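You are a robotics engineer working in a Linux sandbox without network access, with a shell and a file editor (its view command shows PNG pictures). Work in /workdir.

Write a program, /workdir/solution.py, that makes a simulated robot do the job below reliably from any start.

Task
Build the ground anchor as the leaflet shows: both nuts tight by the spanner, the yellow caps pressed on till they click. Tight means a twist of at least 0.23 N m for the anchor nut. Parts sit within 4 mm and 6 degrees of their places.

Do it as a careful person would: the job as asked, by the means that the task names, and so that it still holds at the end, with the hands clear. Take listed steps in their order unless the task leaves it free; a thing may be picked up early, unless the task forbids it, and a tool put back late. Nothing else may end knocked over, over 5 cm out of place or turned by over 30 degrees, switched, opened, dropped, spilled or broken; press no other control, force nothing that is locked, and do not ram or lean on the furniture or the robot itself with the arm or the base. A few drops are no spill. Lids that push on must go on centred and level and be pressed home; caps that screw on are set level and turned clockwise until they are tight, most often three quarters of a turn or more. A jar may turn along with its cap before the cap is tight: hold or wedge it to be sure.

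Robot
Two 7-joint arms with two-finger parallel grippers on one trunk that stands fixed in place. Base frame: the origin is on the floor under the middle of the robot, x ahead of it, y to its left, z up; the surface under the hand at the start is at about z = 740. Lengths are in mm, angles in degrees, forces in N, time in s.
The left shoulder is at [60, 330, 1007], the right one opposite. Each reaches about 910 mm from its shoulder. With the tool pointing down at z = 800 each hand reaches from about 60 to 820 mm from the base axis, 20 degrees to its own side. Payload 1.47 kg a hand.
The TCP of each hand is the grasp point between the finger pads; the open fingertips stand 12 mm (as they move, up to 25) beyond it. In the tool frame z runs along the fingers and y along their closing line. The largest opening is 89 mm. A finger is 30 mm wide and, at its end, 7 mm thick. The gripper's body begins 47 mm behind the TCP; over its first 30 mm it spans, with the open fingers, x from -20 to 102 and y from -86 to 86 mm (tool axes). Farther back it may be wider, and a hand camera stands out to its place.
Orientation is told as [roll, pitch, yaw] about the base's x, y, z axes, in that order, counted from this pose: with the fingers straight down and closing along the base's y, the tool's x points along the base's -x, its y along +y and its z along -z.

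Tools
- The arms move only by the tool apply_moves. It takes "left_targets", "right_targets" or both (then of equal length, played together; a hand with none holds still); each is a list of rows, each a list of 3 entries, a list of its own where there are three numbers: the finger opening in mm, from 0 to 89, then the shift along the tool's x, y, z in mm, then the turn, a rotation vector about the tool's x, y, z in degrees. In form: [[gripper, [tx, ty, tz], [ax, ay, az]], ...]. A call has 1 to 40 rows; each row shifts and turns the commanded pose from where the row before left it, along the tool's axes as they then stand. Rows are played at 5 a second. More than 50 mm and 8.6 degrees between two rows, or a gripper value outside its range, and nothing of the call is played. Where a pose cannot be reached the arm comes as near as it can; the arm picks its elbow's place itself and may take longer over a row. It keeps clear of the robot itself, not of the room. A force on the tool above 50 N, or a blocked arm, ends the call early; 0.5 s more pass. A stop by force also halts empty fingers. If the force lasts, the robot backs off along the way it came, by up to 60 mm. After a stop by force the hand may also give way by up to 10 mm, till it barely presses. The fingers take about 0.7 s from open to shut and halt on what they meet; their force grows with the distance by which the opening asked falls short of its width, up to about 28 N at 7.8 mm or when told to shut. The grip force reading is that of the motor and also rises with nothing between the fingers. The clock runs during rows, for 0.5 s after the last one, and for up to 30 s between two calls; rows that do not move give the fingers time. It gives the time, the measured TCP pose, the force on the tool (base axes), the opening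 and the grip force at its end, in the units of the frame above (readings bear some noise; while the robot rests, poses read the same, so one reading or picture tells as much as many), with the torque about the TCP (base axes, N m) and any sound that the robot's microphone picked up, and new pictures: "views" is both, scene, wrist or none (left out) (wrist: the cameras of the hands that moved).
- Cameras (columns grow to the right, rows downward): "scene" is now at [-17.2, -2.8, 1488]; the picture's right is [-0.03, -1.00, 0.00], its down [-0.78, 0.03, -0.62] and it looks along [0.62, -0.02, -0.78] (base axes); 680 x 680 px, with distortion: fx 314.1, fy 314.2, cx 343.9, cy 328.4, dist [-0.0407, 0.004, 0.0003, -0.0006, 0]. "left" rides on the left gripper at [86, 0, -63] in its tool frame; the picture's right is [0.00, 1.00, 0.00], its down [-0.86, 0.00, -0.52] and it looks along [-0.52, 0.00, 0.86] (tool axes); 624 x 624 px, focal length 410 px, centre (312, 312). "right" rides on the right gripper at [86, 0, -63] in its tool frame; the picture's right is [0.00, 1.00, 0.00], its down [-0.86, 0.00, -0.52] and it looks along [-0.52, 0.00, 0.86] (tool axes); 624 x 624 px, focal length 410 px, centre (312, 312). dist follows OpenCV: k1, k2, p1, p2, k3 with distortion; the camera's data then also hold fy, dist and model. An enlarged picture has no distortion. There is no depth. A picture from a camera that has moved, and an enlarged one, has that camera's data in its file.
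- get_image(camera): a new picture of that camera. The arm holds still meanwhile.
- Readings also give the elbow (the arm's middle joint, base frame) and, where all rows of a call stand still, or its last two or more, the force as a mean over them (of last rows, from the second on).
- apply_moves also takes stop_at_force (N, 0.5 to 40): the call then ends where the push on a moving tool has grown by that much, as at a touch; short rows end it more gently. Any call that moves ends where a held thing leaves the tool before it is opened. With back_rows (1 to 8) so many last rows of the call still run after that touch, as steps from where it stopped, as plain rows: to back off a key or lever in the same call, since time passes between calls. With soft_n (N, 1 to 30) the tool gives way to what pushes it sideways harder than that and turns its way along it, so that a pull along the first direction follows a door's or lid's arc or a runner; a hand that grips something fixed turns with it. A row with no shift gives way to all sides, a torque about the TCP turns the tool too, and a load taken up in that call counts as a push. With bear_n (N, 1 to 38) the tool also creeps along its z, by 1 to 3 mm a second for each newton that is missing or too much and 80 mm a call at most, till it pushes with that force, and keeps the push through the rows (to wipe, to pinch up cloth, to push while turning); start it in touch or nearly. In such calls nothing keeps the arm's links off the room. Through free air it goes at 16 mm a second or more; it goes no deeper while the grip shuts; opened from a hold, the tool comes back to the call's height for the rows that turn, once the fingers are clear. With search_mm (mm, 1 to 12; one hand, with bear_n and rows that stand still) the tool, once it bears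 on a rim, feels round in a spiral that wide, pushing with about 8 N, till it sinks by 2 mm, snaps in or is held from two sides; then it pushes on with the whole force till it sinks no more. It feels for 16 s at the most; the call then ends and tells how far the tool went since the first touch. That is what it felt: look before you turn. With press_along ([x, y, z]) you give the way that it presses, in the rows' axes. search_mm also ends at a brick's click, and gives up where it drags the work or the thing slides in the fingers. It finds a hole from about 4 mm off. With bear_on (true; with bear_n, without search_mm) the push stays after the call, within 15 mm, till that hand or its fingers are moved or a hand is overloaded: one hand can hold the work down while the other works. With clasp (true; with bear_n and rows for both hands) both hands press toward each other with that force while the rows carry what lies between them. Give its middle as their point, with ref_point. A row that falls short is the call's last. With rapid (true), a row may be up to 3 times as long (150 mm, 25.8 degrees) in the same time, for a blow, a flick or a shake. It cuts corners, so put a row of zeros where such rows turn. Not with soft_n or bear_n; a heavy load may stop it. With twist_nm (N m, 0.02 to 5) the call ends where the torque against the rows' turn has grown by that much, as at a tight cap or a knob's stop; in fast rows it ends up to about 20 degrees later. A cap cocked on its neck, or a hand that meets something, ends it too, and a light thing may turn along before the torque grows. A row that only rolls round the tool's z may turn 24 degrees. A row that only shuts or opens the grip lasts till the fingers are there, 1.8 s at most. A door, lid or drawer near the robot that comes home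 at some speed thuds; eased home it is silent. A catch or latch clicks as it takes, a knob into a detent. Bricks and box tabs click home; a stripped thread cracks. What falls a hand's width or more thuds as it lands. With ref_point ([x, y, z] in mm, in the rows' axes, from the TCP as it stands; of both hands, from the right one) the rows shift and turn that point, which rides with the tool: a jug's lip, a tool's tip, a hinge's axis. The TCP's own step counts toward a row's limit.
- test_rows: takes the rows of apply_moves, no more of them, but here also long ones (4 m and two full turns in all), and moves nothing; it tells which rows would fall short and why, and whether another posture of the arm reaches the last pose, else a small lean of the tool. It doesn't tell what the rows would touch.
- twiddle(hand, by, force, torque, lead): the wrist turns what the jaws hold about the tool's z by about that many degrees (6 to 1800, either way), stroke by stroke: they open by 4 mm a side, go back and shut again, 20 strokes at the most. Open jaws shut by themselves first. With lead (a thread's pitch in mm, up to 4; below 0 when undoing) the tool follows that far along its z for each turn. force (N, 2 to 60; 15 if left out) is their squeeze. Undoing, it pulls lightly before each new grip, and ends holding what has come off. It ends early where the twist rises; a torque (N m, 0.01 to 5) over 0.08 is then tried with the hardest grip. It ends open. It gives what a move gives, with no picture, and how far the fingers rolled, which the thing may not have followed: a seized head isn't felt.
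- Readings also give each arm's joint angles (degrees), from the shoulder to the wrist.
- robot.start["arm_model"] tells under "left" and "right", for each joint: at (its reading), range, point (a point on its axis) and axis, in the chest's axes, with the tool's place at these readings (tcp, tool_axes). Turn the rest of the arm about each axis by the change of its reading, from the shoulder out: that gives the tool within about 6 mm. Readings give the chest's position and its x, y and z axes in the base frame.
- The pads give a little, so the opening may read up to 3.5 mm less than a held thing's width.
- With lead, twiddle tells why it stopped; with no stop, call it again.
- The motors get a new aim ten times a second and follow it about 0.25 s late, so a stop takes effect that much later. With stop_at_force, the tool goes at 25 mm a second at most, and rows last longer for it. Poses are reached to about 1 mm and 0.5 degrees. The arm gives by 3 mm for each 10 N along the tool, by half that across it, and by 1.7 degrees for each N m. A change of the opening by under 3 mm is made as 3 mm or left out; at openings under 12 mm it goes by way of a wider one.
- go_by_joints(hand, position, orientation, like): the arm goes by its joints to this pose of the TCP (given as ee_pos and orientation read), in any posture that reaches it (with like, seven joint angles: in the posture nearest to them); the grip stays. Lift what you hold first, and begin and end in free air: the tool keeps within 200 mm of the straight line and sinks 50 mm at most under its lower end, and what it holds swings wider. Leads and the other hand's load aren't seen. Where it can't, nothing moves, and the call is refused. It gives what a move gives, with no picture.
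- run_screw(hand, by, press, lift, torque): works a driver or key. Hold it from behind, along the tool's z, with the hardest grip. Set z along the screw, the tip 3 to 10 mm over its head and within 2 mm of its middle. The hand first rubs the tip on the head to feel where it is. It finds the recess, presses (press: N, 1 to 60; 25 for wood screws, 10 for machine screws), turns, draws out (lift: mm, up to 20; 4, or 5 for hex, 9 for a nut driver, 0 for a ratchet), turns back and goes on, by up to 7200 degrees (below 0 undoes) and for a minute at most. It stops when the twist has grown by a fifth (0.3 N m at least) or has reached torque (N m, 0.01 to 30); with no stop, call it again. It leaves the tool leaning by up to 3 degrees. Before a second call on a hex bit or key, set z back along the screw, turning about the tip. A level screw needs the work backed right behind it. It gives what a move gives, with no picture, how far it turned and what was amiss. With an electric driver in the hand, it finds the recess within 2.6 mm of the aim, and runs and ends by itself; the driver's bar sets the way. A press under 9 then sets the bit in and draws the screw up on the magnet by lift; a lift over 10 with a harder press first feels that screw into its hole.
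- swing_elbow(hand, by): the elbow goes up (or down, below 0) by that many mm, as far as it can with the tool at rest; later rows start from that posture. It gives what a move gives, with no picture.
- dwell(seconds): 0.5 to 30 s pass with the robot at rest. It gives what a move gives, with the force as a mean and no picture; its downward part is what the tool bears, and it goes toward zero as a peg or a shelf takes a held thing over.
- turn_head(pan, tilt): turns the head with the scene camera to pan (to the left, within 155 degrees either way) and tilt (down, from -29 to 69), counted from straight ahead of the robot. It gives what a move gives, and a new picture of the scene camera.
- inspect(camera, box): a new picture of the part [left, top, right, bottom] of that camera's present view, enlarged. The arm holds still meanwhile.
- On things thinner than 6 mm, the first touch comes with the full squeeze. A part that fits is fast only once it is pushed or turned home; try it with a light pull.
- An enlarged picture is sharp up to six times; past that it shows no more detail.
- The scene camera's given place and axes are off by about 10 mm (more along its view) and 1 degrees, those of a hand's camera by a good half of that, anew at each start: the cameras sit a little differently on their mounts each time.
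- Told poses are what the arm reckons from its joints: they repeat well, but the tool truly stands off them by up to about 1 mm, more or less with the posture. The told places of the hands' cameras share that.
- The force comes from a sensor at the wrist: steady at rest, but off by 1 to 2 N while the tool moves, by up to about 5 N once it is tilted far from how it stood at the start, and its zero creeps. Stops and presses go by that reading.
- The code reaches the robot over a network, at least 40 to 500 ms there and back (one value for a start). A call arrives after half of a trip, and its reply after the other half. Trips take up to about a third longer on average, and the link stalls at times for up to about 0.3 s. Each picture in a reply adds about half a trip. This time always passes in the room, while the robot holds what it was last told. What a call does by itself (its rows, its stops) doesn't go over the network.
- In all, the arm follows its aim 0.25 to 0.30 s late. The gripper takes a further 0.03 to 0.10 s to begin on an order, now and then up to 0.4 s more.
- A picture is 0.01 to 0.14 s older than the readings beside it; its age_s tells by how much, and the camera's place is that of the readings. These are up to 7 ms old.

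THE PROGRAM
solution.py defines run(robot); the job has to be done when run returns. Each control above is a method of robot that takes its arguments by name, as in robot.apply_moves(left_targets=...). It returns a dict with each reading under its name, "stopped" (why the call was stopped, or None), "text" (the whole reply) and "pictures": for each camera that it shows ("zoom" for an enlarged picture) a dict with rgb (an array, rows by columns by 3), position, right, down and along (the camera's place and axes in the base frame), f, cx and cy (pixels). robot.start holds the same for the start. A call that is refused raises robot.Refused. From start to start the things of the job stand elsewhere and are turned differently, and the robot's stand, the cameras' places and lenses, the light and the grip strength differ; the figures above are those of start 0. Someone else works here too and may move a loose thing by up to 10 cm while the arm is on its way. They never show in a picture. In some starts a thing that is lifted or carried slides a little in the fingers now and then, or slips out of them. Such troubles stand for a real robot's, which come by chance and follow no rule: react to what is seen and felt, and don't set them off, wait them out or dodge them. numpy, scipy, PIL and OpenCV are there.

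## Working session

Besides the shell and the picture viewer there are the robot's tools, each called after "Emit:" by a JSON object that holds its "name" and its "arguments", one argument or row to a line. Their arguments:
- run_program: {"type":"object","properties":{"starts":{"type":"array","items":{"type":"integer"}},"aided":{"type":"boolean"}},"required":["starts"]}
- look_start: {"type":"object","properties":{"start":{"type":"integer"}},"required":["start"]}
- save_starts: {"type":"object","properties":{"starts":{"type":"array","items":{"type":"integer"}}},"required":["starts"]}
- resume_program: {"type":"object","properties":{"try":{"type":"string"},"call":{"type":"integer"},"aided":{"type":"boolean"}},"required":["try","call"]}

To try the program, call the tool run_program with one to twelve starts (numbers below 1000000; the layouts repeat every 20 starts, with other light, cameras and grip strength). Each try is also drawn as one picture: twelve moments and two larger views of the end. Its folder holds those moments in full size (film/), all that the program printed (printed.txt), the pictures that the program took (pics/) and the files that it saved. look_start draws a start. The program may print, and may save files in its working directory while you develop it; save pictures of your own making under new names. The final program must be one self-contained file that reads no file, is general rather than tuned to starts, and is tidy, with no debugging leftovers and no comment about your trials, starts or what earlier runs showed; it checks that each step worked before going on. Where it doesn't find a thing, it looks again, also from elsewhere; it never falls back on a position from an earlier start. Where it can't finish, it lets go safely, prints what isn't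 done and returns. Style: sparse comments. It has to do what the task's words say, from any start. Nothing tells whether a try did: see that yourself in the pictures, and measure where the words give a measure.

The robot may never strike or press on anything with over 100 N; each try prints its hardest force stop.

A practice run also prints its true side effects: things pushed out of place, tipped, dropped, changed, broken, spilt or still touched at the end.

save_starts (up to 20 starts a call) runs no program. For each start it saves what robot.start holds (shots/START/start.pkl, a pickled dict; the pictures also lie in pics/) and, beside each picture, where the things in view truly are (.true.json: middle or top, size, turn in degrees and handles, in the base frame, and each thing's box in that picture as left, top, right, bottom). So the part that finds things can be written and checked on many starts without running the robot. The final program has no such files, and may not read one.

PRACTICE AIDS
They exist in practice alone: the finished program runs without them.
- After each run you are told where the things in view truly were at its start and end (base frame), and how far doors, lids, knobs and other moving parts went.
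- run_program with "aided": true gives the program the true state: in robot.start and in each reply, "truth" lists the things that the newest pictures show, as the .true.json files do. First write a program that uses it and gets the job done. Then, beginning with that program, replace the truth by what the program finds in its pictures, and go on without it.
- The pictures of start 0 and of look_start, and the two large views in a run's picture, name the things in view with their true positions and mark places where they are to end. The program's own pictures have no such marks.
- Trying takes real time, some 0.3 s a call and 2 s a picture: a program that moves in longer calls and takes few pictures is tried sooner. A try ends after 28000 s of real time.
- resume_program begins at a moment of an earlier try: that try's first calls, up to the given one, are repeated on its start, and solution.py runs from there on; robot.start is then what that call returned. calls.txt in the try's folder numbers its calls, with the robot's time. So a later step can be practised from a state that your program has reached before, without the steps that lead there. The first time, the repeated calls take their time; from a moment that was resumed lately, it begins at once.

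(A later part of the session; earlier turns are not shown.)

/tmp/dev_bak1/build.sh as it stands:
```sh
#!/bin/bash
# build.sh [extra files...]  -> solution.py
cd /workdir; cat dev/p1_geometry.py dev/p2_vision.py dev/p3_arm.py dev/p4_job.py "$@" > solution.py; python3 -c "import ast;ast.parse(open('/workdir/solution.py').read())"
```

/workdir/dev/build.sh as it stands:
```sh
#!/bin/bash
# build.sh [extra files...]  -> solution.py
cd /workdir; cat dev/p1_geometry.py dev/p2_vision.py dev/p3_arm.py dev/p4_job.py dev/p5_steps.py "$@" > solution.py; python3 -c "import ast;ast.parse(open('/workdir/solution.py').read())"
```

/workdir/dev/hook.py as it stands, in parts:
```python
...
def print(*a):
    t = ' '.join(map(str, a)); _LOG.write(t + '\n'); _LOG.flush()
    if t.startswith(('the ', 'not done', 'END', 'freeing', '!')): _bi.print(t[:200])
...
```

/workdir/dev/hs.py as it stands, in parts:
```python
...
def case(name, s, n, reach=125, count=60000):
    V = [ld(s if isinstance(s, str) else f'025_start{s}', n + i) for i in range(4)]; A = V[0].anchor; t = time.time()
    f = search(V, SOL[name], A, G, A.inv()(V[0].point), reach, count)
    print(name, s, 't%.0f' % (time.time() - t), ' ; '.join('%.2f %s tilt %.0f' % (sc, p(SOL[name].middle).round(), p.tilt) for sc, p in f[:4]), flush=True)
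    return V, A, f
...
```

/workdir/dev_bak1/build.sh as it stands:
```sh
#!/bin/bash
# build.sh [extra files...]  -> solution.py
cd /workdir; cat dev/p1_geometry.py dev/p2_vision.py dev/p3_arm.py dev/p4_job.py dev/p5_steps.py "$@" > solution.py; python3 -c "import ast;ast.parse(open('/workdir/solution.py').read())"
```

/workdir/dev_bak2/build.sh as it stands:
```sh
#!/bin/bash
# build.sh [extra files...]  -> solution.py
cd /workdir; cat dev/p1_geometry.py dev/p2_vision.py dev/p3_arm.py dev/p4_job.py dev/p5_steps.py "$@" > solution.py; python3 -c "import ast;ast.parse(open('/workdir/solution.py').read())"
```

```bash
cd /workdir; cat dev/p4_job.py
```

```text
# ---------------------------------------------------------------- parts

class Grip:
    """A way to hold a part: the tool's pose in the part's frame and the width between the pads."""

    def __init__(self, point, yaw, tips, width, play=5.0, cost=0.0, run=0.0):
        """run: how far from the point the part may be taken as well, along the pads."""
        self.tip, self.opening = tip_reach(width), min(width + 2 * play, OPEN)
        self.hold = Pose([point[0], point[1], tips + self.tip], hand_axes(yaw))
        self.width, self.cost, self.run = width, cost, run
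        section = ((-3, 0), (2, 0), (7, 0), (0, 10), (14, 10), (0, 22), (14, 22), (14, 35), (18, 40), (40, 60))
        self.fingers = np.array([(x, side * (self.opening / 2 + y), self.tip - z)
                                 for y, z in section for x in np.linspace(-15, 15, 7) for side in (-1, 1)])
        self.hull = np.vstack([self.fingers, HAND])


class Part:
    """height: of its frame over a flat surface; rest: the same over the board as it lies ready."""

    def __init__(self, shape, solid, height, rest, side, grips, leeway=(8.0, 4.0, 1.0), close_shape=None):
        self.shape, self.solid, self.height, self.rest, self.side = shape, solid, height, rest, side
        self.grips, self.leeway, self.name = grips, leeway, shape.name
        self.close_shape = close_shape or shape
        self.round = shape.period != 360
        self.reversible = shape in (RING_SHAPE, WASHER_SHAPE, NUT_SHAPE)

    def settled(self, pose, ground):
        """The pose the right way up if both ways are alike, level if it nearly is, and not sunk into the ground."""
        middle = pose(self.solid.middle)
        if self.reversible and pose.tilt > 90:
            pose = pose.turned(180 * pose.R[:, 0], middle)
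        if pose.tilt < (7 if self.round else 3):
            pose = pose.turned(-lean_and_yaw(pose.R)[0], middle)
        return pose.raised(np.clip(-np.quantile(ground.clearances(self.solid.points(pose)), 0.3), 0, 3))

    def blocks(self, place):
        points, tube = place(self.shape.edges[:, :3]), self.shape.tube
        groups = points[:, None] if tube else [points]
        return [((g[:, 0].min() - tube, g[:, 0].max() + tube, g[:, 1].min() - tube, g[:, 1].max() + tube),
                 place.p[2] + tube) for g in groups]


def bow_grips():
    for point in arc((-22, 0), 42, 46, 115, 245, n=13):
        yaw = np.degrees(np.arctan2(point[4], point[3]))
        for flip in (0, 180):
            yield Grip(point, yaw + flip, -4.0, 13.5, play=7.0, cost=abs(point[1]) / 400)


def round_grips(step, tips, width):
    return [Grip((0, 0), yaw, tips, width) for yaw in range(0, 360, step)]


RING = Part(RING_SHAPE, RING_SOLID, 6.0, 10.0, 1, list(bow_grips()), leeway=(8.0, 5.0, 8.0))
CLAMP = Part(CLAMP_SHAPE, CLAMP_SOLID, 14.0, 14.0, 1,
             [Grip((-9.5, 0), yaw, -7.0, 47.0, play=4.0, run=26.0) for yaw in (90, 270)]
             + [Grip((-9.5, 0), yaw, -6.0, 76.0, play=4.0, cost=0.05, run=14.0) for yaw in (0, 180)])
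WASHER = Part(WASHER_SHAPE, WASHER_SOLID, 3.0, 11.0, -1, round_grips(15, -6.0, 26.0))
NUT = Part(NUT_SHAPE, NUT_SOLID, 8.0, 14.0, -1, round_grips(60, -6.5, 17.0))
CAP = Part(CAP_SHAPE, CAP_SOLID, 15.0, 15.0, -1, round_grips(15, -9.0, 26.0))
SPANNER = Part(SPANNER_SHAPE, SPANNER_SOLID, 7.0, 17.0, 0, [Grip((SHANK_HOLD, SHANK_Y), 180, -8.5, 13.5, run=40.0)],
               close_shape=HEAD_SHAPE)


def makeshift_grips(part, pose, ground, count):
    """Random holds on a part that lies askew, as (cost, grip, tool, pitch), all in the anchor's frame.

    pitch: how the hand is to lean when it sets the part down, so that this comes as near to upright as it can.
    """
    solid = part.solid
    for _ in range(count):
        grip = part.grips[RANDOM.integers(len(part.grips))]
        run, rise, turned = RANDOM.uniform(-1, 1, 3) * [grip.run, part.height / 4 - 0.7, 30 * part.round]
        aside, lean, skew = RANDOM.uniform(-1, 1, 3) * RANDOM.uniform(0, 1, 3) ** RANDOM.choice([0, 2]) * [12, 42, 25]
        pads = pose @ Pose([*grip.hold.p[:2], solid.middle[2]], spin(turned) @ grip.hold.R)
        across = pads.R @ turn([skew, 0, 0])[:, 1] * RANDOM.choice([-1, 1])
        level = unit(np.cross(UP, across))
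        axes = np.stack([level, across, np.cross(level, across)], 1) @ turn([0, lean, 0])
        depth = RANDOM.uniform(2, 14)
        tool = Pose(pads([run, 0, rise]) + axes @ [aside, 0, depth - grip.tip], axes)
        short = max(0.0, -ground.clearances(tool(grip.hull)).min()) / max(-axes[2, 2], 0.5)
        tool, depth = tool @ Pose([0, 0, -short]), depth - short
        hull = tool(grip.hull)
        if -axes[2, 2] < 0.72 or depth < 0.8 or ground.clearances(hull).min() < -0.1 or hull[:, 0].max() > FAR_LIMIT:
            continue
        held = tool.inv() @ pose
        body = solid.points(held)
        beside = inside(np.abs(body), (-1, 16, grip.opening / 2 - 1, 60), solid.tube) & (body[:, 2] < grip.tip + 2)
        if beside.any() or body[:, 2].min() < -42 + solid.tube:
            continue
        upright = np.degrees(np.arctan2(held.R[0, 2], -held.R[2, 2]))
        upright = wrap(upright - 25, 180 if part.reversible else 360) + 25
        pitch = np.clip(upright, -20, 70)
        vertical = hand_axes(0, [0, pitch, 0])[2]
        drop = max(0.0, (body @ vertical).min() - solid.tube - (grip.hull @ vertical).min())
        pinched = np.mean([ground.clearances(hull + 3 * way).min() < -1 for way in ring_of(1, 4) @ np.eye(2, 3)])
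        cost = (abs(upright - pitch) + 0.15 * np.degrees(np.arccos(-axes[2, 2])) + 0.1 * abs(pitch) + 2 * drop
                + 0.8 * abs(skew) + 0.3 * abs(run) + 0.7 * abs(aside) + 25 / depth + 20 * pinched
                + 0.3 * abs(turned) * (part is NUT) + 100 * grip.cost)
        yield cost, grip, tool, pitch


def locate(view, shape, guess, reach, leeway, yaw_range=6):
    """The shape's pose near the guess, or None."""
    for _, level in match(view, shape, guess.p, reach, (guess.yaw - yaw_range, guess.yaw + yaw_range), 2):
        start = Pose(level.p, turn(lean_and_yaw(guess.R)[0]) @ (level.R if shape.period else spin(guess.yaw)))
        pose, support = refine([view], shape, start, leeway, Pose(guess.p, start.R))
        if support > 0.5 and shape.coloured(view, pose):
            return pose
    return None


# ---------------------------------------------------------------- the workplace

class Bench:
    """Getting about, finding the anchor, and finding, taking and putting down the parts."""

    def __init__(self, robot):
        self.robot = robot
        self.left, self.right = Arm(robot, "left"), Arm(robot, "right")
        self.rough = None
        self.ground, self.fitted = Ground(), []
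        self.missed, self.homes, self.last_seen = [], {}, {}

    def go(self, arm, goal, grip=None):
        cruise = (arm.anchor or self.rough).p[2] + STUD_TOP + 55
        if not arm.travel(goal, cruise, grip):
            raise Trouble("a move was cut short")
        if goal.p[2] > cruise + 70:
            arm.tuck()

    def park(self, arm):
        near = self.rough.p if self.rough else np.array([0.0, 0.0, TABLE_Z - TABLE])
        goal = Pose([340.0, near[1] + arm.sign * 470, near[2] + 230], hand_axes(arm.sign * 150))
        if arm.travel(goal, near[2] + 150, None if arm.part else 20):
            arm.tuck()

    def view(self, arm, point, radius, distance, about, pitch=0.0):
        """Goes to look at the point from one side, keeping clear of what stands behind the board."""
        stand = arm.view_pose(point, distance, arm.anchor.yaw + arm.sign * about, pitch)
        beyond = arm.anchor.inv()(stand(HAND))[:, 0].max() - BOARD_BOX[1] - 25
        self.go(arm, stand.shifted(-max(beyond, 0.0) * arm.anchor.R[:, 0]), None if arm.part else OPEN)
        return arm.look(point, radius)

    def use(self, arm):
        other = self.right if arm is self.left else self.left
        if self.rough is None:
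            arm.tuck()
            other.tuck()
            self.find_anchor()
        if abs(other.aim.p[1] - self.rough.p[1]) < 440:
            self.park(other)
        if arm.anchor is None:
            self.calibrate(arm)

    # ---- the anchor

    def find_anchor(self):
        picture = self.robot.start["pictures"]["scene"]
        for head in ((0, 55), (25, 50), (-25, 50), None):
            view = View(picture, told_camera(picture))
            slab = find_slab(view, [450.0, 0.0, TABLE_Z - TABLE + SLAB], (400, 550))
            if slab:
                self.rough = slab.raised(-SLAB)
                return
            if head:
                self.park(self.left)
                self.park(self.right)
                picture = self.robot.turn_head(pan=head[0], tilt=head[1])["pictures"]["scene"]
        raise Trouble("the slab was not found")

    def survey(self, arm):
        """A wide view of the slab from the hand, and the anchor's rough pose in it."""
        near = arm.anchor or self.rough
        for about, pitch in ((90, 20), (135, 12), (60, 12)):
            self.go(arm, arm.view_pose(near.p, 330, arm.sign * about, pitch))
            view = arm.look()
            slab = find_slab(view, near.raised(SLAB).p, (220, 240), 2.0)
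            if slab:
                return view, slab.raised(-SLAB)
        raise Trouble("the hand's camera does not show the slab")

    def calibrate(self, arm):
        """Finds the camera's true place on the hand and the anchor's pose from several views of the rivets."""
        view, first = self.survey(arm)
        grey = np.median(view.colours(first(box(-68, 70, -80, 80, SLAB, n=20)[:, :3])), axis=0)
        arm.gains = arm.gains * grey.mean() / grey
        sigma = np.array([6, 6, 9, 0.7, 0.7, 0.7, 25, 25, 8, 8])

        def unpack(x):
            return CAMERA_MOUNT @ Pose(x[:3], turn(x[3:6])), Pose(first.p + x[6:9], spin(x[9]) @ first.R)

        def misses(x):
            mount, anchor = unpack(x)
            return np.concatenate([(view.pixels(anchor(RIVETS[k]), view.tool @ mount) - u) / view.scale(anchor.p)
                                   for view, k, u in sightings])

        x, sightings, anchor = np.zeros(10), [], first
        views = [(280, 90, 20, 0, (0, 0)), (280, 90, 20, 0, (0, 110)), (280, 90, 20, 0, (0, -110)),
                 (175, 90, 0, 0, (0, 0)), (210, 30, 0, 0, (0, 0)), (210, 60, 0, 20, (0, 0)), (210, 120, 0, -20, (0, 0)),
                 (190, 180, 0, 0, (0, 0)), (200, 235, 0, 0, (0, 0)), (260, 135, 0, 0, (0, 0)),
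                 (190, 150, 24, 0, (0, 0)), (230, 60, 10, 0, (-50, 0)), (230, 110, -10, 0, (0, 0))]
        for count, (distance, about, pitch, roll, aside) in enumerate(views, 1):
            self.go(arm, arm.view_pose(anchor([*aside, 0]), distance, arm.sign * about, pitch, roll), OPEN)
            reach = 16 if sightings else 40
            view = arm.look(anchor.p, 64 + reach)
            sighted = find_rivets(view, anchor, reach)
            if sighted:
                sightings += [(view, k, view.pixels(point)) for k, point in sighted.items()]
                x = least_squares(lambda x: np.r_[misses(x) / 0.6, x / sigma], x, loss="soft_l1").x
                arm.mount, anchor = unpack(x)
            if count >= 9 and len(sightings) >= 26 and np.median(np.abs(misses(x))) < 0.4:
                arm.anchor = anchor
                return
        raise Trouble("the rivets could not be made out")

    def find_again(self, arm):
        """Finds the anchor anew by its rivets, in case it has been moved; a fallen part may hide them."""
        for attempt, about in enumerate((90, 150, 90, 150, 210)):
            near = arm.anchor if attempt < 2 else self.survey(arm)[1]
            self.go(arm, arm.view_pose(near.p, 240, arm.sign * about), OPEN)
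            sighted = find_rivets(arm.look(near.p, 104), near, 40)
            if sighted:
                seen, model = np.array(list(sighted.values())), RIVETS[list(sighted)]
                R = spin(np.angle(np.vdot((model - model.mean(0)) @ [1, 1j, 0], seen @ [1, 1j, 0]), deg=True))
                found = Pose(seen.mean(0) - R @ model.mean(0), R)
                if norm(found(RIVETS) - arm.anchor(RIVETS)) > 4:
                    arm.anchor = found
                return

    def see(self, arm, part, place, leeway, reach=5, yaw_range=8):
        """Looks for the part at its place on the anchor, from other sides if need be; gives its pose or None."""
        guess = arm.anchor @ place
        middle = guess(part.shape.edges[:, :3].mean(0))
        for about in (180, 110, 40) if part.round else (90, 150, 210):
            self.go(arm, arm.view_pose(middle, 140 + 1.5 * part.shape.radius, arm.sign * about), max(arm.grip, 60))
            view = arm.look(middle, part.shape.radius + reach + 3)
            pose = locate(view, part.shape, guess, reach, leeway, 30 if part.round else yaw_range)
            if pose:
                return pose
        return None

    # ---- finding and taking parts

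    def candidates(self, arm, part):
        """Yields (view, pose) for the part lying level: where it was last seen, where it lies ready, or elsewhere."""
        home = (0, 205 * part.side) if part.side else (-100, 0)
        if part in self.last_seen:
            yield from self.strays(arm, part, self.last_seen[part])
        centre = arm.anchor([*home, BOARD])
        view = self.view(arm, centre, 135, 340, 90, 22)
        finds = []
        for score, start in match(view, part.shape, centre + part.rest * UP, 150, count=5):
            if score > 0.3 and part.shape.coloured(view, start):
                pose, support = refine([view], part.shape, start, (5.0, *part.leeway[1:]))
                if support > 0.4:
                    finds.append((score + support, pose))
        for _, pose in sorted(finds, key=lambda find: -find[0]):
            yield view, pose
        yield from self.strays(arm, part, home)
        for y in (0, 190, -130, 360):
            for x in (-100, 60):
                yield from self.strays(arm, part, (x, arm.sign * y))

    def hunt(self, arm, part, centre, reach):
        """Looks for the part in any pose round centre, from four sides. Works in the anchor's frame."""
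        point, wide = arm.anchor(centre), reach > 60
        radius = reach + (10 if wide else part.solid.radius)
        distance = 300 if wide else 160 + radius
        ahead = arm.sign * (arm.bearing(point) - arm.anchor.yaw)
        views = [self.view(arm, point, radius, distance + 2 * pitch, ahead + about, pitch)
                 for about, pitch in ((300, 0), (180, 0), (60, 0), (120, 22))]
        finds = []
        for score, pose in search(views, part.solid, arm.anchor, self.ground, centre, reach, 90000 if wide else 45000):
            middle = pose(part.solid.middle)
            if score > (0.55 if wide else 0.68) and not any(
                    other is part and norm((place(part.solid.middle) - middle)[:2]) < 10 for other, place in self.fitted):
                finds.append(part.settled(pose, self.ground))
        return views, finds

    def strays(self, arm, part, spot):
        """Yields (view, pose) for what is found of the part round the spot, after laying it out if need be."""
        for pose in self.hunt(arm, part, np.array([*spot, BOARD + 15]), 125)[1]:
            middle = pose(part.solid.middle)
            for _ in range(6):
                views, finds = self.hunt(arm, part, middle, 28)
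                if not finds:
                    break
                pose = finds[0]
                middle = pose(part.solid.middle)
                self.last_seen[part] = middle[:2]
                if pose.tilt < 1 and pose.p[2] < BOARD + part.rest + 4:
                    yield views[-1], arm.anchor @ pose
                middle = self.lay_out(arm, part, pose, views)

    def clear_spot(self, arm, part):
        """The emptiest bit of the board on the arm's side, in the anchor's frame."""
        view = self.view(arm, arm.anchor([-30, 205 * arm.sign, BOARD]), 200, 360, 90, 22)
        x, y = np.mgrid[-230:190:2.0, 40:380:2.0]
        points = np.stack([x, arm.sign * y, np.full_like(x, BOARD)], -1)
        free = np.float32(is_blue(view.colours(arm.anchor(points))) & view.shows(arm.anchor(points)))
        room = cv2.GaussianBlur(free, (0, 0), 10 + part.solid.radius / 8)
        return points[np.unravel_index(room.argmax(), room.shape)]

    def makeshift(self, arm, part, pose, views):
        """The best hold on a part that lies askew, as (grip, tool, pitch)."""
        best = np.inf, None
        for cost, grip, tool, pitch in makeshift_grips(part, pose, self.ground, 20000):
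            if cost > best[0]:
                continue
            off_slab = ~inside(tool(grip.fingers), SLAB_BOX)
            tool = arm.anchor @ tool
            if abs(arm.roll(tool)) < 150 and norm(arm.within_reach(tool).p - tool.p) < 10:
                free = np.any([is_blue(view.colours(tool(grip.fingers))) for view in views], 0)
                cost += 150 * np.mean(off_slab & ~free) + 30 * self.misses(tool)
                best = min(best, (cost, (grip, tool, pitch)), key=lambda option: option[0])
        if best[1] is None:
            raise Trouble(f"the {part.name} lies where the fingers cannot take it")
        return best[1]

    def lay_out(self, arm, part, pose, views):
        """Moves a part that lies askew or in the way to a clear spot; tells where to look for it next."""
        grip, tool, pitch = self.makeshift(arm, part, pose, views)
        spot = self.clear_spot(arm, part)
        self.go(arm, tool @ Pose([0, 0, -65]), grip.opening)
        arm.feel(tool, 4, step=4)
        if norm(arm.pose.p - tool.p) < 4:
            arm.set_grip(0)
            held = arm.pose.inv() @ arm.anchor @ pose
            if arm.width > 1.5 and arm.feel(arm.aim.raised(20), 12, step=4):
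                arm.part, arm.held, arm.origin = part, held, arm.anchor @ pose
                yaw = arm.anchor.yaw + arm.sign * 90
                goal = Pose(R=hand_axes(yaw, spin(yaw) @ [0, pitch, 0]))
                lowest = part.solid.points(goal @ held)[:, 2].min() - part.solid.tube
                goal.p = arm.anchor(spot) - [*(goal @ held)(part.solid.middle)[:2], lowest]
                arm.rise(90)
                self.go(arm, goal.raised(140))
                arm.move(goal.raised(30))
                arm.feel(goal.raised(-15), 3, step=3)
                self.let_go(arm, 14)
                return spot + part.solid.radius / 3 * UP
            arm.set_grip(grip.opening)
        self.missed.append(tool)
        arm.move(arm.aim @ Pose([0, 0, -65]), step=10)
        return pose(part.solid.middle)

    def misses(self, tool):
        """How often a grip like this one has failed."""
        return sum(norm(tool.p - old.p) < 15 and abs(wrap(hand_yaw(tool) - hand_yaw(old), 180)) < 25
                   for old in self.missed)

    def crowding(self, arm, view, part, pose, grip):
        """How much stands in the fingers' way for this grip; infinite where the hand must not go."""
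        tool = pose @ grip.hold
        hull = arm.anchor.inv()(tool(grip.hull))
        hull[:, 2] += max(0.0, (arm.anchor.inv() @ pose).p[2] - part.height - hull[:, 2].min())
        if self.ground.clearances(hull).min() < -2.5 or hull[:, 0].max() > FAR_LIMIT:
            return np.inf
        soles = tool([(x, side * y, grip.tip) for x in np.linspace(-18, 18, 13) for side in (-1, 1)
                      for y in np.linspace(grip.width / 2 + 2, grip.opening / 2 + 11, 7)])
        rgb = view.colours(soles)
        other = ~is_blue(rgb)
        if part is RING:
            other &= redness(rgb) < 0.05
        return 4 * float(other.mean()) + max(0.0, hull[:, 0].max() - BOARD_BOX[1]) / 400

    def choose_grip(self, arm, view, part, pose, place):
        best = np.inf, None
        for grip in part.grips:
            tool = pose @ grip.hold
            roll = max(abs(arm.roll(at @ grip.hold)) for at in ([pose, arm.anchor @ place] if place else [pose]))
            if roll < 160 and norm(arm.within_reach(tool).p - tool.p) < 25:
                cost = grip.cost + (roll / 200) ** 4 / 4 + self.misses(tool) + self.crowding(arm, view, part, pose, grip)
                best = min(best, (cost, grip), key=lambda option: option[0])
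        return best[1]

    def take(self, arm, part, place=None):
        """Picks the part up, with a grip that also suits the place where it is to go."""
        if arm.part is part:
            return
        failed = []
        for _ in range(6):
            for view, pose in self.candidates(arm, part):
                if sum(norm(pose.p - point) < 10 for point in failed) >= 3:
                    continue
                grip = self.choose_grip(arm, view, part, pose, place)
                if grip:
                    if self.grasp(arm, part, pose, grip, view):
                        return
                    failed.append(pose.p)
                    self.missed.append(pose @ grip.hold)
                    break
            else:
                break
        raise Trouble(f"no {part.name} could be picked up")

    def grasp(self, arm, part, pose, grip, overview):
        shape = part.close_shape
        self.go(arm, (pose @ grip.hold).raised(26), grip.opening)
        view = arm.look(pose(shape.edges[:, :3].mean(0)), shape.radius + 9)
        near = locate(view, shape, pose, 8, part.leeway)
        if near is None:
            return False
        if part in (RING, SPANNER) and norm(near.p - pose.p) < 5:
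            near = refine([view, overview], part.shape, near, part.leeway)[0]
        goal = near @ grip.hold
        arm.move(goal.raised(14))
        arm.feel(goal, 4, step=3)
        floor = near.p[2] - part.height + grip.tip
        if arm.pose.p[2] < max(goal.p[2], floor) + 1.8:
            arm.set_grip(grip.width - 10)
            if -4.5 < arm.width - grip.width < 3:
                arm.part, arm.held = part, arm.pose.inv() @ near
                arm.origin = self.homes.setdefault(part, near) if part is SPANNER else near
                arm.rise(14)
                return True
            arm.set_grip(grip.opening)
        arm.rise(30)
        return False

    def in_hand(self, arm, view=None):
        """Looks how the part now sits in the fingers; tells how far it has slid."""
        part, shape = arm.part, arm.part.close_shape
        view = view or arm.look((arm.pose @ arm.held)(shape.edges[:, :3].mean(0)), shape.radius + 8)
        leeway = {RING: (3.0, 4.0, 8.0), SPANNER: (3.0, 1.0, 0.7)}.get(part, (2.0, 1.0, 3.0))
        pose = locate(view, shape, view.tool @ arm.held, 8, leeway)
        if pose is None:
            raise Trouble(f"the {part.name} is not seen in the fingers")
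        before, arm.held = arm.held, view.tool.inv() @ pose
        return norm(arm.held.p - before.p)

    def part_with(self, arm):
        self.last_seen[arm.part] = (arm.anchor.inv() @ arm.pose @ arm.held)(arm.part.solid.middle)[:2]
        arm.part = None

    def let_go(self, arm, by=8):
        arm.set_grip(arm.width + by)
        self.part_with(arm)
        arm.move(arm.aim @ Pose([0, 0, -30]), step=8, rest=0)

    def put_back(self, arm):
        """Sets what the hand holds down where it was taken from."""
        self.go(arm, arm.origin.raised(16) @ arm.held.inv())
        with suppress(Trouble):
            self.in_hand(arm)
        goal = arm.origin @ arm.held.inv()
        arm.move(goal.raised(10))
        arm.feel(goal.raised(-3), 2.5)
        self.let_go(arm)

    def free_hand(self, arm):
        """After a mishap: lifts the hand clear and puts back what it still holds."""
        arm.aim = arm.pose
        if arm.part and arm.reading("grasp_force") < 8:
            self.part_with(arm)
        arm.rise(30)
        if arm.part:
            self.put_back(arm)
```

```bash
cd /workdir; cat dev/hook.py dev/dropper.py dev/t2.py dev/ed.py dev/hs.py dev/off.py; df -h /workdir /tmp; du -sh runs
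```

```text
# ---- dev hook
import pickle as _pk, time as _time, traceback as _tb
np.set_printoptions(precision=2, suppress=True, linewidth=220)
import builtins as _bi
_LOG = open('log.txt', 'w')
def print(*a):
    t = ' '.join(map(str, a)); _LOG.write(t + '\n'); _LOG.flush()
    if t.startswith(('the ', 'not done', 'END', 'freeing', '!')): _bi.print(t[:200])
_S = dict(n=0, calls=0, verbose=True, save=True, job=None)
_call = Arm.call
def _c(self, control, **a):
    r = _call(self, control, **a); _S['calls'] += 1
    extra = [k for k in r['text'].split('\n') if not k.startswith(('left_', 'right_', 'time_s', 'chest', 'head')) and 'joints allow' not in k and k.strip()]
    extra = [e.replace("the force on the tool changed by as much as was asked; the commanded pose now lies on the row's line, as far along as the tool got", 'touch') for e in extra]
    extra = [e.replace('; the commanded pose is now the measured one', '') for e in extra]
    if control not in ('inspect', 'get_image') and (_S['verbose'] or extra):
        s = self.side
        print(f"  #{_S['calls']} t{r['time_s']} {s[0]} {control[:5]} p{r[s+'_ee_pos']} o{r[s+'_orientation']} F{r[s+'_force']} T{r[s+'_ft_torque']} w{r[s+'_gripper_width']}/{r[s+'_grasp_force']} E{np.round(r[s+'_elbow']).astype(int).tolist()} J{np.round(r[s+'_joint angles']).astype(int).tolist()}".replace(', ', ' '), *extra)
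    return r
Arm.call = _c
_look = Arm.look
def _l(self, point=None, radius=None):
    v = _look(self, point, radius); _S['calls'] += 1; _S['n'] += 1; v.n = _S['n']
    if _S['save']:
        cv2.imwrite(f"v{v.n:03d}.png", np.clip(v.image / np.float32(self.gains), 0, 255).round().astype(np.uint8)[:, :, ::-1])
        an = self.anchor
        _pk.dump(dict(cam=(v.camera.p, v.camera.R), tool=(v.tool.p, v.tool.R), opening=v.opening, f=v.f, centre=v.centre, gains=self.gains, side=self.side, anchor=None if an is None else (an.p, an.R), point=point), open(f"v{v.n:03d}.pkl", 'wb'))
    return v
Arm.look = _l
def ps(p, ref=None):
    if p is None: return 'None'
    if ref is not None: p = ref.inv() @ p
    l, y = lean_and_yaw(p.R if p.R[2, 2] > 0 else p.R @ DOWN)
    return '[%.2f %.2f %.2f | %.1f %.1f y%.1f]' % (*p.p, l[0], l[1], y)
_refine = refine
def refine(views, shape, start, leeway, prior=None):
    pose, sup = _refine(views, shape, start, leeway, prior)
    if shape.name not in ('rivet',):
        v = views[0]; n = getattr(v, 'n', 0)
        print(f"    v{n} {shape.name} {ps(pose)} sup {sup:.2f} col {shape.coloured(v, pose)}" + (f" tool {ps(Pose(R=DOWN) @ v.tool.inv() @ pose)}" if v.tool is not None and norm(v.tool.p - pose.p) < 110 else ''))
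        if _S['save']:
            im = getattr(v, 'ov', None)
            if im is None: im = v.ov = np.ascontiguousarray(np.clip(255 * (v.image / 255) ** .7, 0, 255).astype(np.uint8))
            P = shape.outline(pose, v.camera.p)[0]
            for u in v.pixels(P[v.shows(P)]): cv2.circle(im, tuple(np.round(u * 8).astype(int).tolist()), 9, (0, 255, 0) if sup > .5 else (255, 0, 255), -1, cv2.LINE_AA, 3)
            cv2.putText(im, f'v{n}', (5, 22), 0, .8, (255, 255, 0), 2)
            cv2.imwrite(f"o{n:03d}.jpg", im[:, :, ::-1])
    return pose, sup
_cal = Bench.calibrate
def _k(self, arm):
    vb = _S['verbose']; _S['verbose'] = False
    _cal(self, arm); _S['verbose'] = vb
    d = CAMERA_MOUNT.inv() @ arm.mount
    print('CAL', arm.side, d.p, vector_of(d.R), ps(arm.anchor), arm.gains, 'call', _S['calls'])
Bench.calibrate = _k
def _P(p): return None if p is None else (p.p.tolist(), p.R.tolist())
def _U(p): return None if p is None else Pose(*p)
_PARTS = {p.name: p for p in (RING, CLAMP, WASHER, NUT, CAP, SPANNER)}
def dump(job, name):
    st = {}
    for a in (job.left, job.right):
        st[a.side] = dict(mount=_P(a.mount), gains=np.array(a.gains).tolist(), anchor=_P(a.anchor), aim=_P(a.aim), grip=a.grip, part=a.part and a.part.name, held=_P(a.held), origin=_P(a.origin))
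    st.update(rough=_P(job.rough), left_steps=len(job.steps), fitted=[(p.name, _P(q)) for p, q in job.fitted], call=_S['calls'], homes={p.name: _P(q) for p, q in job.homes.items()}, last={p.name: list(map(float, q)) for p, q in job.last_seen.items()})
    open(name + '.state', 'w').write(repr(st))
def restore(job, st):
    for a in (job.left, job.right):
        s = st[a.side]; a.mount = _U(s['mount']); a.gains = np.array(s['gains']); a.anchor = _U(s['anchor']); a.aim = _U(s['aim']); a.grip = s['grip']
        a.part = _PARTS.get(s['part']); a.held = _U(s['held']); a.origin = _U(s['origin'])
    job.homes = {_PARTS[n]: _U(q) for n, q in st.get('homes', {}).items()}
    job.last_seen = {_PARTS[n]: q for n, q in st.get('last', {}).items()}
    job.rough = _U(st['rough']); job.steps = job.steps[len(job.steps) - st['left_steps']:]
    last = dict(job.last_seen)
    for n, q in st['fitted']: job.built(_PARTS[n], _U(q))
    job.last_seen = last
class _Proxy:
    def __init__(s, robot):
        s._r = robot; s.Refused = robot.Refused
        s.start = dict(robot.dwell(seconds=0.5)); s.start['pictures'] = {c: robot.get_image(camera=c)['pictures'][c] for c in ('left', 'right')}
    def __getattr__(s, k): return getattr(s._r, k)
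def resumed(robot, st):
    j = Job(_Proxy(robot)); restore(j, st); _S['calls'] = st['call'] + 3; _S['job'] = j
    return j
_use = Bench.use
_init = Job.__init__
def _in(self, robot): _init(self, robot); _S['job'] = self
Job.__init__ = _in
_T0 = _time.time()
def _u(self, arm):
    _use(self, arm); n = 11 - len(self.steps); _S['job'] = self
    k = _S.setdefault('tries', {}).setdefault(n, 0); _S['tries'][n] += 1
    print(f'STEP {n}.{k} {self.steps[0][0]} call {_S["calls"]} t {arm.reply["time_s"]} real {_time.time() - _T0:.0f} cpu {_time.process_time():.0f}'); dump(self, f's{n}_{k}')
Bench.use = _u
_sight = Job.sight
def _si(self, arm, shape, place, view):
    old = arm.anchor; p = _sight(self, arm, shape, place, view)
    print('  SIGHT', shape.name, p and ps(Pose(arm.anchor(place.p), arm.anchor.R), old @ Pose(place.p))); return p
Job.sight = _si
_search = search
def search(views, solid, anchor, ground, centre, reach, count):
    f = _search(views, solid, anchor, ground, centre, reach, count)
    print('!' if _S.get('loud') else ' ', 'HUNT v%d' % views[0].n, np.round(centre).astype(int).tolist(), reach, ' ; '.join('%.2f %s t%.0f' % (sc, np.round(p(solid.middle)).astype(int).tolist(), p.tilt) for sc, p in f[:3]))
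    for v in views[1::2]:
        im = np.ascontiguousarray(np.clip(255 * (v.image / 255) ** .7, 0, 255).astype(np.uint8))
        for (sc, p), col in zip(f, [(0, 255, 0), (255, 0, 255), (255, 255, 0)]):
            P = anchor @ p; e = P.inv()(v.camera.p) - solid.body - solid.middle
            for u in v.pixels(solid.points(P)[np.maximum(*((e * n).sum(1) for n in solid.normals)) >= 0]): cv2.circle(im, tuple(np.round(u * 8).astype(int).tolist()), 14, col, -1, cv2.LINE_AA, 3)
        cv2.putText(im, f'v{v.n}', (5, 22), 0, .8, (255, 255, 0), 2); cv2.imwrite(f"o{v.n:03d}.jpg", im[:, :, ::-1])
    return f
_mk = Bench.makeshift
def _m(self, arm, part, pose, views):
    dump(self, 'm%d' % _S['n'])
    grip, tool, pitch = r = _mk(self, arm, part, pose, views)
    print('!' if _S.get('loud') else ' ', 'MAKESHIFT', part.name, ps(pose), 'w', grip.width, 'tool', ps(arm.anchor.inv() @ tool), 'pitch %.0f' % pitch, 'call', _S['calls']); return r
Bench.makeshift = _m
_see = Bench.see
def _se(self, arm, part, place, *a, **k):
    p = _see(self, arm, part, place, *a, **k); print('  SEE', part.name, ps(p, arm.anchor @ place)); return p
Bench.see = _se
_ih = Bench.in_hand
def _i(self, arm, view=None):
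    r = _ih(self, arm, view)
    if r > 0.6: print('  SLID %.2f' % r, ps(Pose(R=DOWN) @ arm.held))
    return r
Bench.in_hand = _i
_br = Job.bring
def _b(self, arm, *a):
    g = _br(self, arm, *a); print('  GOAL', ps(g)); return g
Job.bring = _b
_run = run
def run(robot):
    if 'STATE' not in globals(): _run(robot)
    else:
        j = resumed(robot, STATE); j.build(); [j.park(a) for a in (j.left, j.right)]
    print('END left', len(_S['job'].steps), 't', max(a.reply['time_s'] for a in (_S['job'].left, _S['job'].right)), 'real %.0f cpu %.0f' % (_time.time() - _T0, _time.process_time()))


# ---- practice only: lets the held part fall during the next carry
_D = dict(armed=False, rng=None)
_call2 = Arm.call
def _cd(self, control, **a):
    key = f'{self.side}_targets'
    if _D['armed'] and control == 'apply_moves' and self.part and len(a.get(key, [])) > 5 and 'stop_at_force' not in a:
        rows = a[key]; flat = [k for k, r in enumerate(rows) if np.hypot(*r[1][:2]) > 3]
        if len(flat) > 3:
            lo = _D.get('from', 0.3)
            k = flat[int(_D['rng'].uniform(lo, 1) * len(flat))]
            rows = rows[:k] + [[min(self.width + 12, 89.0), r[1], r[2]] for r in rows[k:k + 2]]
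            _D['armed'] = False; name = self.part.name
            r = _call2(self, control, **{**a, key: rows})
            r['stopped'] = 'the held thing left the tool'; self.grip = rows[-1][0]; self.aim = self.pose
            print('! dropped', name, (self.anchor.inv()(self.pose.p)).round())
            return r
    return _call2(self, control, **a)
Arm.call = _cd


_S['loud'] = True
_take = Job.take
def _t(self, arm, part, place=None):
    had = arm.part is part
    _take(self, arm, part, place)
    n = 11 - len(self.steps)
    if n in _D['plan'] and (not had or n == 8):
        _D['plan'].remove(n); _D['armed'] = True
Job.take = _t
_run2 = run
def run(robot):
    seed = int(abs(robot.start['left_ee_pos'][1]) * 10); r = _D['rng'] = np.random.default_rng(seed + SALT)
    _D['plan'] = PLAN(r); print('! plan', _D['plan'])
    _run2(robot)
def edit(name, *pairs):
    p=f'/workdir/dev/{name}.py'; s=open(p).read()
    for a,b in pairs:
        if isinstance(a,tuple):
            i=s.index(a[0]); j=s.index(a[1],i) if a[1] else len(s); s=s[:i]+b+s[j:]
        else:
            assert s.count(a)==1,(name,a,s.count(a)); s=s.replace(a,b)
    open(p,'w').write(s)
import sys, time
exec(open('/workdir/dev/off.py').read())
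CASES = []
for s, n in ((21, 17), (22, 17), (24, 17), (29, 17), (32, 17), (20, 20), (25, 20), (26, 20), (39, 20), (35, 22)):
    CASES += [('spanner', s, n + 4), ('clamp', s, n)] + ([('ring', s, n)] if n == 17 else [])
for s in (28, 36): CASES += [(k, s, 44) for k in ('washer', 'nut', 'cap')]
SOL = dict(ring=RING_SOLID, clamp=CLAMP_SOLID, washer=WASHER_SOLID, nut=NUT_SOLID, cap=CAP_SOLID, spanner=SPANNER_SOLID)
G = Ground()
def sov(v, anchor, solid, pose, S=320, r=None):
    P = anchor @ pose; c = P(solid.middle); u = v.pixels(c); h = (r or solid.radius + 12) * v.scale(c); k = S / (2 * h)
    M = np.array([[k, 0, -(u[0] - h) * k], [0, k, -(u[1] - h) * k]])
    im = cv2.warpAffine(np.clip(255 * (v.image / 255) ** .6, 0, 255).astype(np.uint8), M, (S, S), flags=cv2.INTER_CUBIC)
    e = P.inv()(v.camera.p) - solid.body - solid.middle
    vis = np.maximum(*((e * n).sum(1) for n in solid.normals)) >= 0
    for q in v.pixels(solid.points(P)[vis]): cv2.circle(im, tuple(np.round((M @ [*q, 1]) * 8).astype(int).tolist()), 14, (0, 255, 0), -1, cv2.LINE_AA, 3)
    return im
def case(name, s, n, reach=125, count=60000):
    V = [ld(s if isinstance(s, str) else f'025_start{s}', n + i) for i in range(4)]; A = V[0].anchor; t = time.time()
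    f = search(V, SOL[name], A, G, A.inv()(V[0].point), reach, count)
    print(name, s, 't%.0f' % (time.time() - t), ' ; '.join('%.2f %s tilt %.0f' % (sc, p(SOL[name].middle).round(), p.tilt) for sc, p in f[:4]), flush=True)
    return V, A, f
if __name__ == '__main__':
    ims = []
    for name, s, n in CASES:
        if name in sys.argv[1:]:
            V, A, f = case(name, s, n)
            for sc, p in f[:3 if SOL[name].radius < 30 else 1]: ims += [sov(V[i], A, SOL[name], p) for i in (1, 3)]
    out(ims, 6, '/tmp/m_%s.png' % sys.argv[1])
import pickle, numpy as np, cv2
for _f in ('p1_geometry','p2_vision','p3_arm','p4_job','p5_steps'): exec(open(f'/workdir/dev/{_f}.py').read())
np.set_printoptions(precision=2, suppress=True, linewidth=200)
def ld(run, n):
    p = pickle.load(open(f'/workdir/runs/{run}/v{n:03d}.pkl', 'rb')); rgb = cv2.imread(f'/workdir/runs/{run}/v{n:03d}.png')[:, :, ::-1]
    v = View(dict(rgb=rgb, f=p['f'][0], fy=p['f'][1], cx=p['centre'][0] + .5, cy=p['centre'][1] + .5), Pose(*p['cam']), Pose(*p['tool']), p['opening'], p['gains'])
    v.anchor = p['anchor'] and Pose(*p['anchor']); v.point = p['point']; v.n = n
    return v
def ps(p, ref=None):
    if p is None: return 'None'
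    if ref is not None: p = ref.inv() @ p
    l, y = lean_and_yaw(p.R if p.R[2, 2] > 0 else p.R @ DOWN)
    return '[%.2f %.2f %.2f | %.1f %.1f y%.1f]' % (*p.p, l[0], l[1], y)
def intool(v, p): return ps(Pose(R=DOWN) @ v.tool.inv() @ p)
def ov(v, items, scale=1, gamma=.7):
    im = np.ascontiguousarray(np.clip(255 * (v.image / 255) ** gamma, 0, 255).astype(np.uint8))
    im = cv2.resize(im, None, fx=scale, fy=scale, interpolation=cv2.INTER_CUBIC)
    for (shape, pose), col in zip(items, [(0, 255, 0), (255, 0, 255), (255, 255, 0)]):
        P = shape.outline(pose, v.camera.p)[0]
        for u in v.pixels(P[v.shows(P)]): cv2.circle(im, tuple(np.round(((u + .5) * scale - .5) * 8).astype(int).tolist()), 9, col, -1, cv2.LINE_AA, 3)
    return im
def out(ims, cols=3, name='/tmp/m.png'):
    H = max(i.shape[0] for i in ims); W = max(i.shape[1] for i in ims); rows = (len(ims) + cols - 1) // cols; cols = min(cols, len(ims))
    M = np.zeros((rows * H, cols * W, 3), np.uint8)
    for k, i in enumerate(ims):
        if i.ndim == 2: i = np.dstack([i] * 3)
        M[(k // cols) * H:(k // cols) * H + i.shape[0], (k % cols) * W:(k % cols) * W + i.shape[1]] = np.clip(i, 0, 255)
    cv2.imwrite(name, M[:, :, ::-1])
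Filesystem      Size  Used Avail Use% Mounted on
/dev/vda        252G  7.6G   74G  10% /
/dev/vda        252G  7.6G   74G  10% /
6.1G	runs
```

```bash
cd /workdir; dev/build.sh; cp -r dev dev_bak3; cat > /tmp/mem.py <<'E'
exec(open('dev/hs.py').read().split("if __name__")[0])
import resource, tracemalloc
print('base', resource.getrusage(0).ru_maxrss/1e3)
tracemalloc.start()
case('spanner', 21, 21, 125, 90000)
print('peak', tracemalloc.get_traced_memory()[1]/1e6, resource.getrusage(0).ru_maxrss/1e3)
E
python3 /tmp/mem.py; for s in 25 26; do ls runs/026_start$s | head -5; tail -5 runs/026_start$s/log.txt | cut -c1-250; tail -5 runs/026_start$s/printed.txt; tail -3 runs/026_start$s/calls.txt | cut -c1-200; done; dmesg 2>/dev/null | tail
```

```text
base 102.052
spanner 21 t10 0.80 [-100.  -14.  -14.] tilt 21 ; 0.60 [ 48. -72.  75.] tilt 94 ; 0.57 [ 42. -65.   7.] tilt 85
peak 459.819784 565.416
calls.txt
film
film.png
log.txt
m29.state
  #338 t935.0 l apply p[261.6 -72.9 933.6] o[-0.1 -0.1 -129.6] F[0.2 0.0 -0.4] T[0.04 0.04 -0.03] w88.8/0.0 E[71 285 1301] J[8 -3 55 124 3 57 112]
  #340 t939.6 l apply p[245.5 -163.1 933.0] o[-0.1 -0.1 110.5] F[-0.2 0.1 -0.1] T[0.0 -0.01 -0.03] w88.8/0.0 E[191 250 1262] J[13 26 65 106 -26 65 18]
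  #342 t944.2 l apply p[173.4 -103.8 933.7] o[-0.1 -0.1 -9.4] F[0.1 0.0 -0.3] T[0.03 0.04 -0.02] w88.8/0.1 E[254 312 1232] J[-10 41 99 122 -44 72 -81]
  #344 t947.4 l apply p[231.0 -106.6 984.5] o[0.0 22.1 50.9] F[-0.1 0.5 -0.2] T[-0.04 -0.02 0.03] w88.8/0.1 E[251 386 1228] J[-31 44 105 125 -29 57 -42]
  #345 t951.3 l go_by p[231.2 -106.2 984.8] o[0.1 22.1 51.2] F[0.1 0.3 -0.3] T[-0.02 0.02 0.0] w88.8/0.0 E[70 315 1304] J[63 -7 -3 125 25 56 -82]
! dropped spanner [-104.  -27.   88.]
the spanner put back: a move was cut short
! HUNT v102 [-107, -26, -27] 125 0.63 [-228, 72, 14] t135 ; 0.61 [-116, -19, -18] t87 ; 0.58 [-234, -134, -30] t126
! HUNT v106 [-228, 72, 14] 28 0.62 [-259, 72, -14] t69
! HUNT v110 [-116, -19, -18] 28 0.61 [-116, -19, -17] t89
344 947.4 s apply_moves
345 951.3 s go_by_joints
346 951.4 s inspect
calls.txt
film
film.png
log.txt
m24.state
  #314 t1014.5 l apply p[461.0 7.3 956.2] o[0.0 -0.1 -103.7] F[0.2 -0.6 0.2] T[0.09 0.04 -0.01] w88.7/0.1 E[160 297 1285] J[-2 12 44 108 -9 64 122]
  #315 t1016.4 l go_by p[460.9 7.3 955.9] o[-0.1 0.0 -103.8] F[0.4 -0.5 0.2] T[0.08 0.06 -0.01] w88.7/0.1 E[137 268 1288] J[39 9 0 108 0 63 115]
  #317 t1021.3 l apply p[470.1 -78.0 956.2] o[0.0 0.1 136.5] F[0.5 -0.6 0.3] T[0.09 0.07 -0.01] w88.7/0.0 E[185 234 1260] J[32 22 15 91 -6 68 5]
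  #319 t1026.2 l apply p[406.0 -66.1 956.7] o[-0.1 -0.1 16.5] F[0.4 -0.9 0.0] T[0.13 0.07 -0.01] w88.7/0.1 E[153 267 1283] J[20 13 32 105 -8 64 -109]
  #321 t1029.7 l apply p[461.9 -43.7 1008.1] o[-0.2 22.2 76.3] F[0.1 -0.8 0.5] T[0.15 0.01 -0.04] w88.7/0.0 E[141 291 1291] J[11 8 26 106 20 60 -76]
! HUNT v90 [-82, 39, -3] 28 0.82 [-82, 39, -3] t156
! MAKESHIFT spanner [-17.58 16.44 22.99 | -13.1 -20.2 y159.6] w 13.5 tool [-48.35 27.19 33.37 | 10.6 38.1 y157.1] pitch 70 call 273
! HUNT v95 [-58, 202, -13] 28 0.83 [-53, 237, -39] t179
! MAKESHIFT spanner [-68.61 307.91 -42.56 | 0.1 -0.9 y-78.3] w 13.5 tool [-53.34 246.20 -11.96 | -30.3 -5.1 y-78.0] pitch 70 call 293
! HUNT v100 [-90, 168, -13] 28 0.47 [-93, 202, -25] t118 ; 0.38 [-96, 221, 33] t66
320 1026.4 s inspect
321 1029.7 s apply_moves
322 1029.9 s inspect
```

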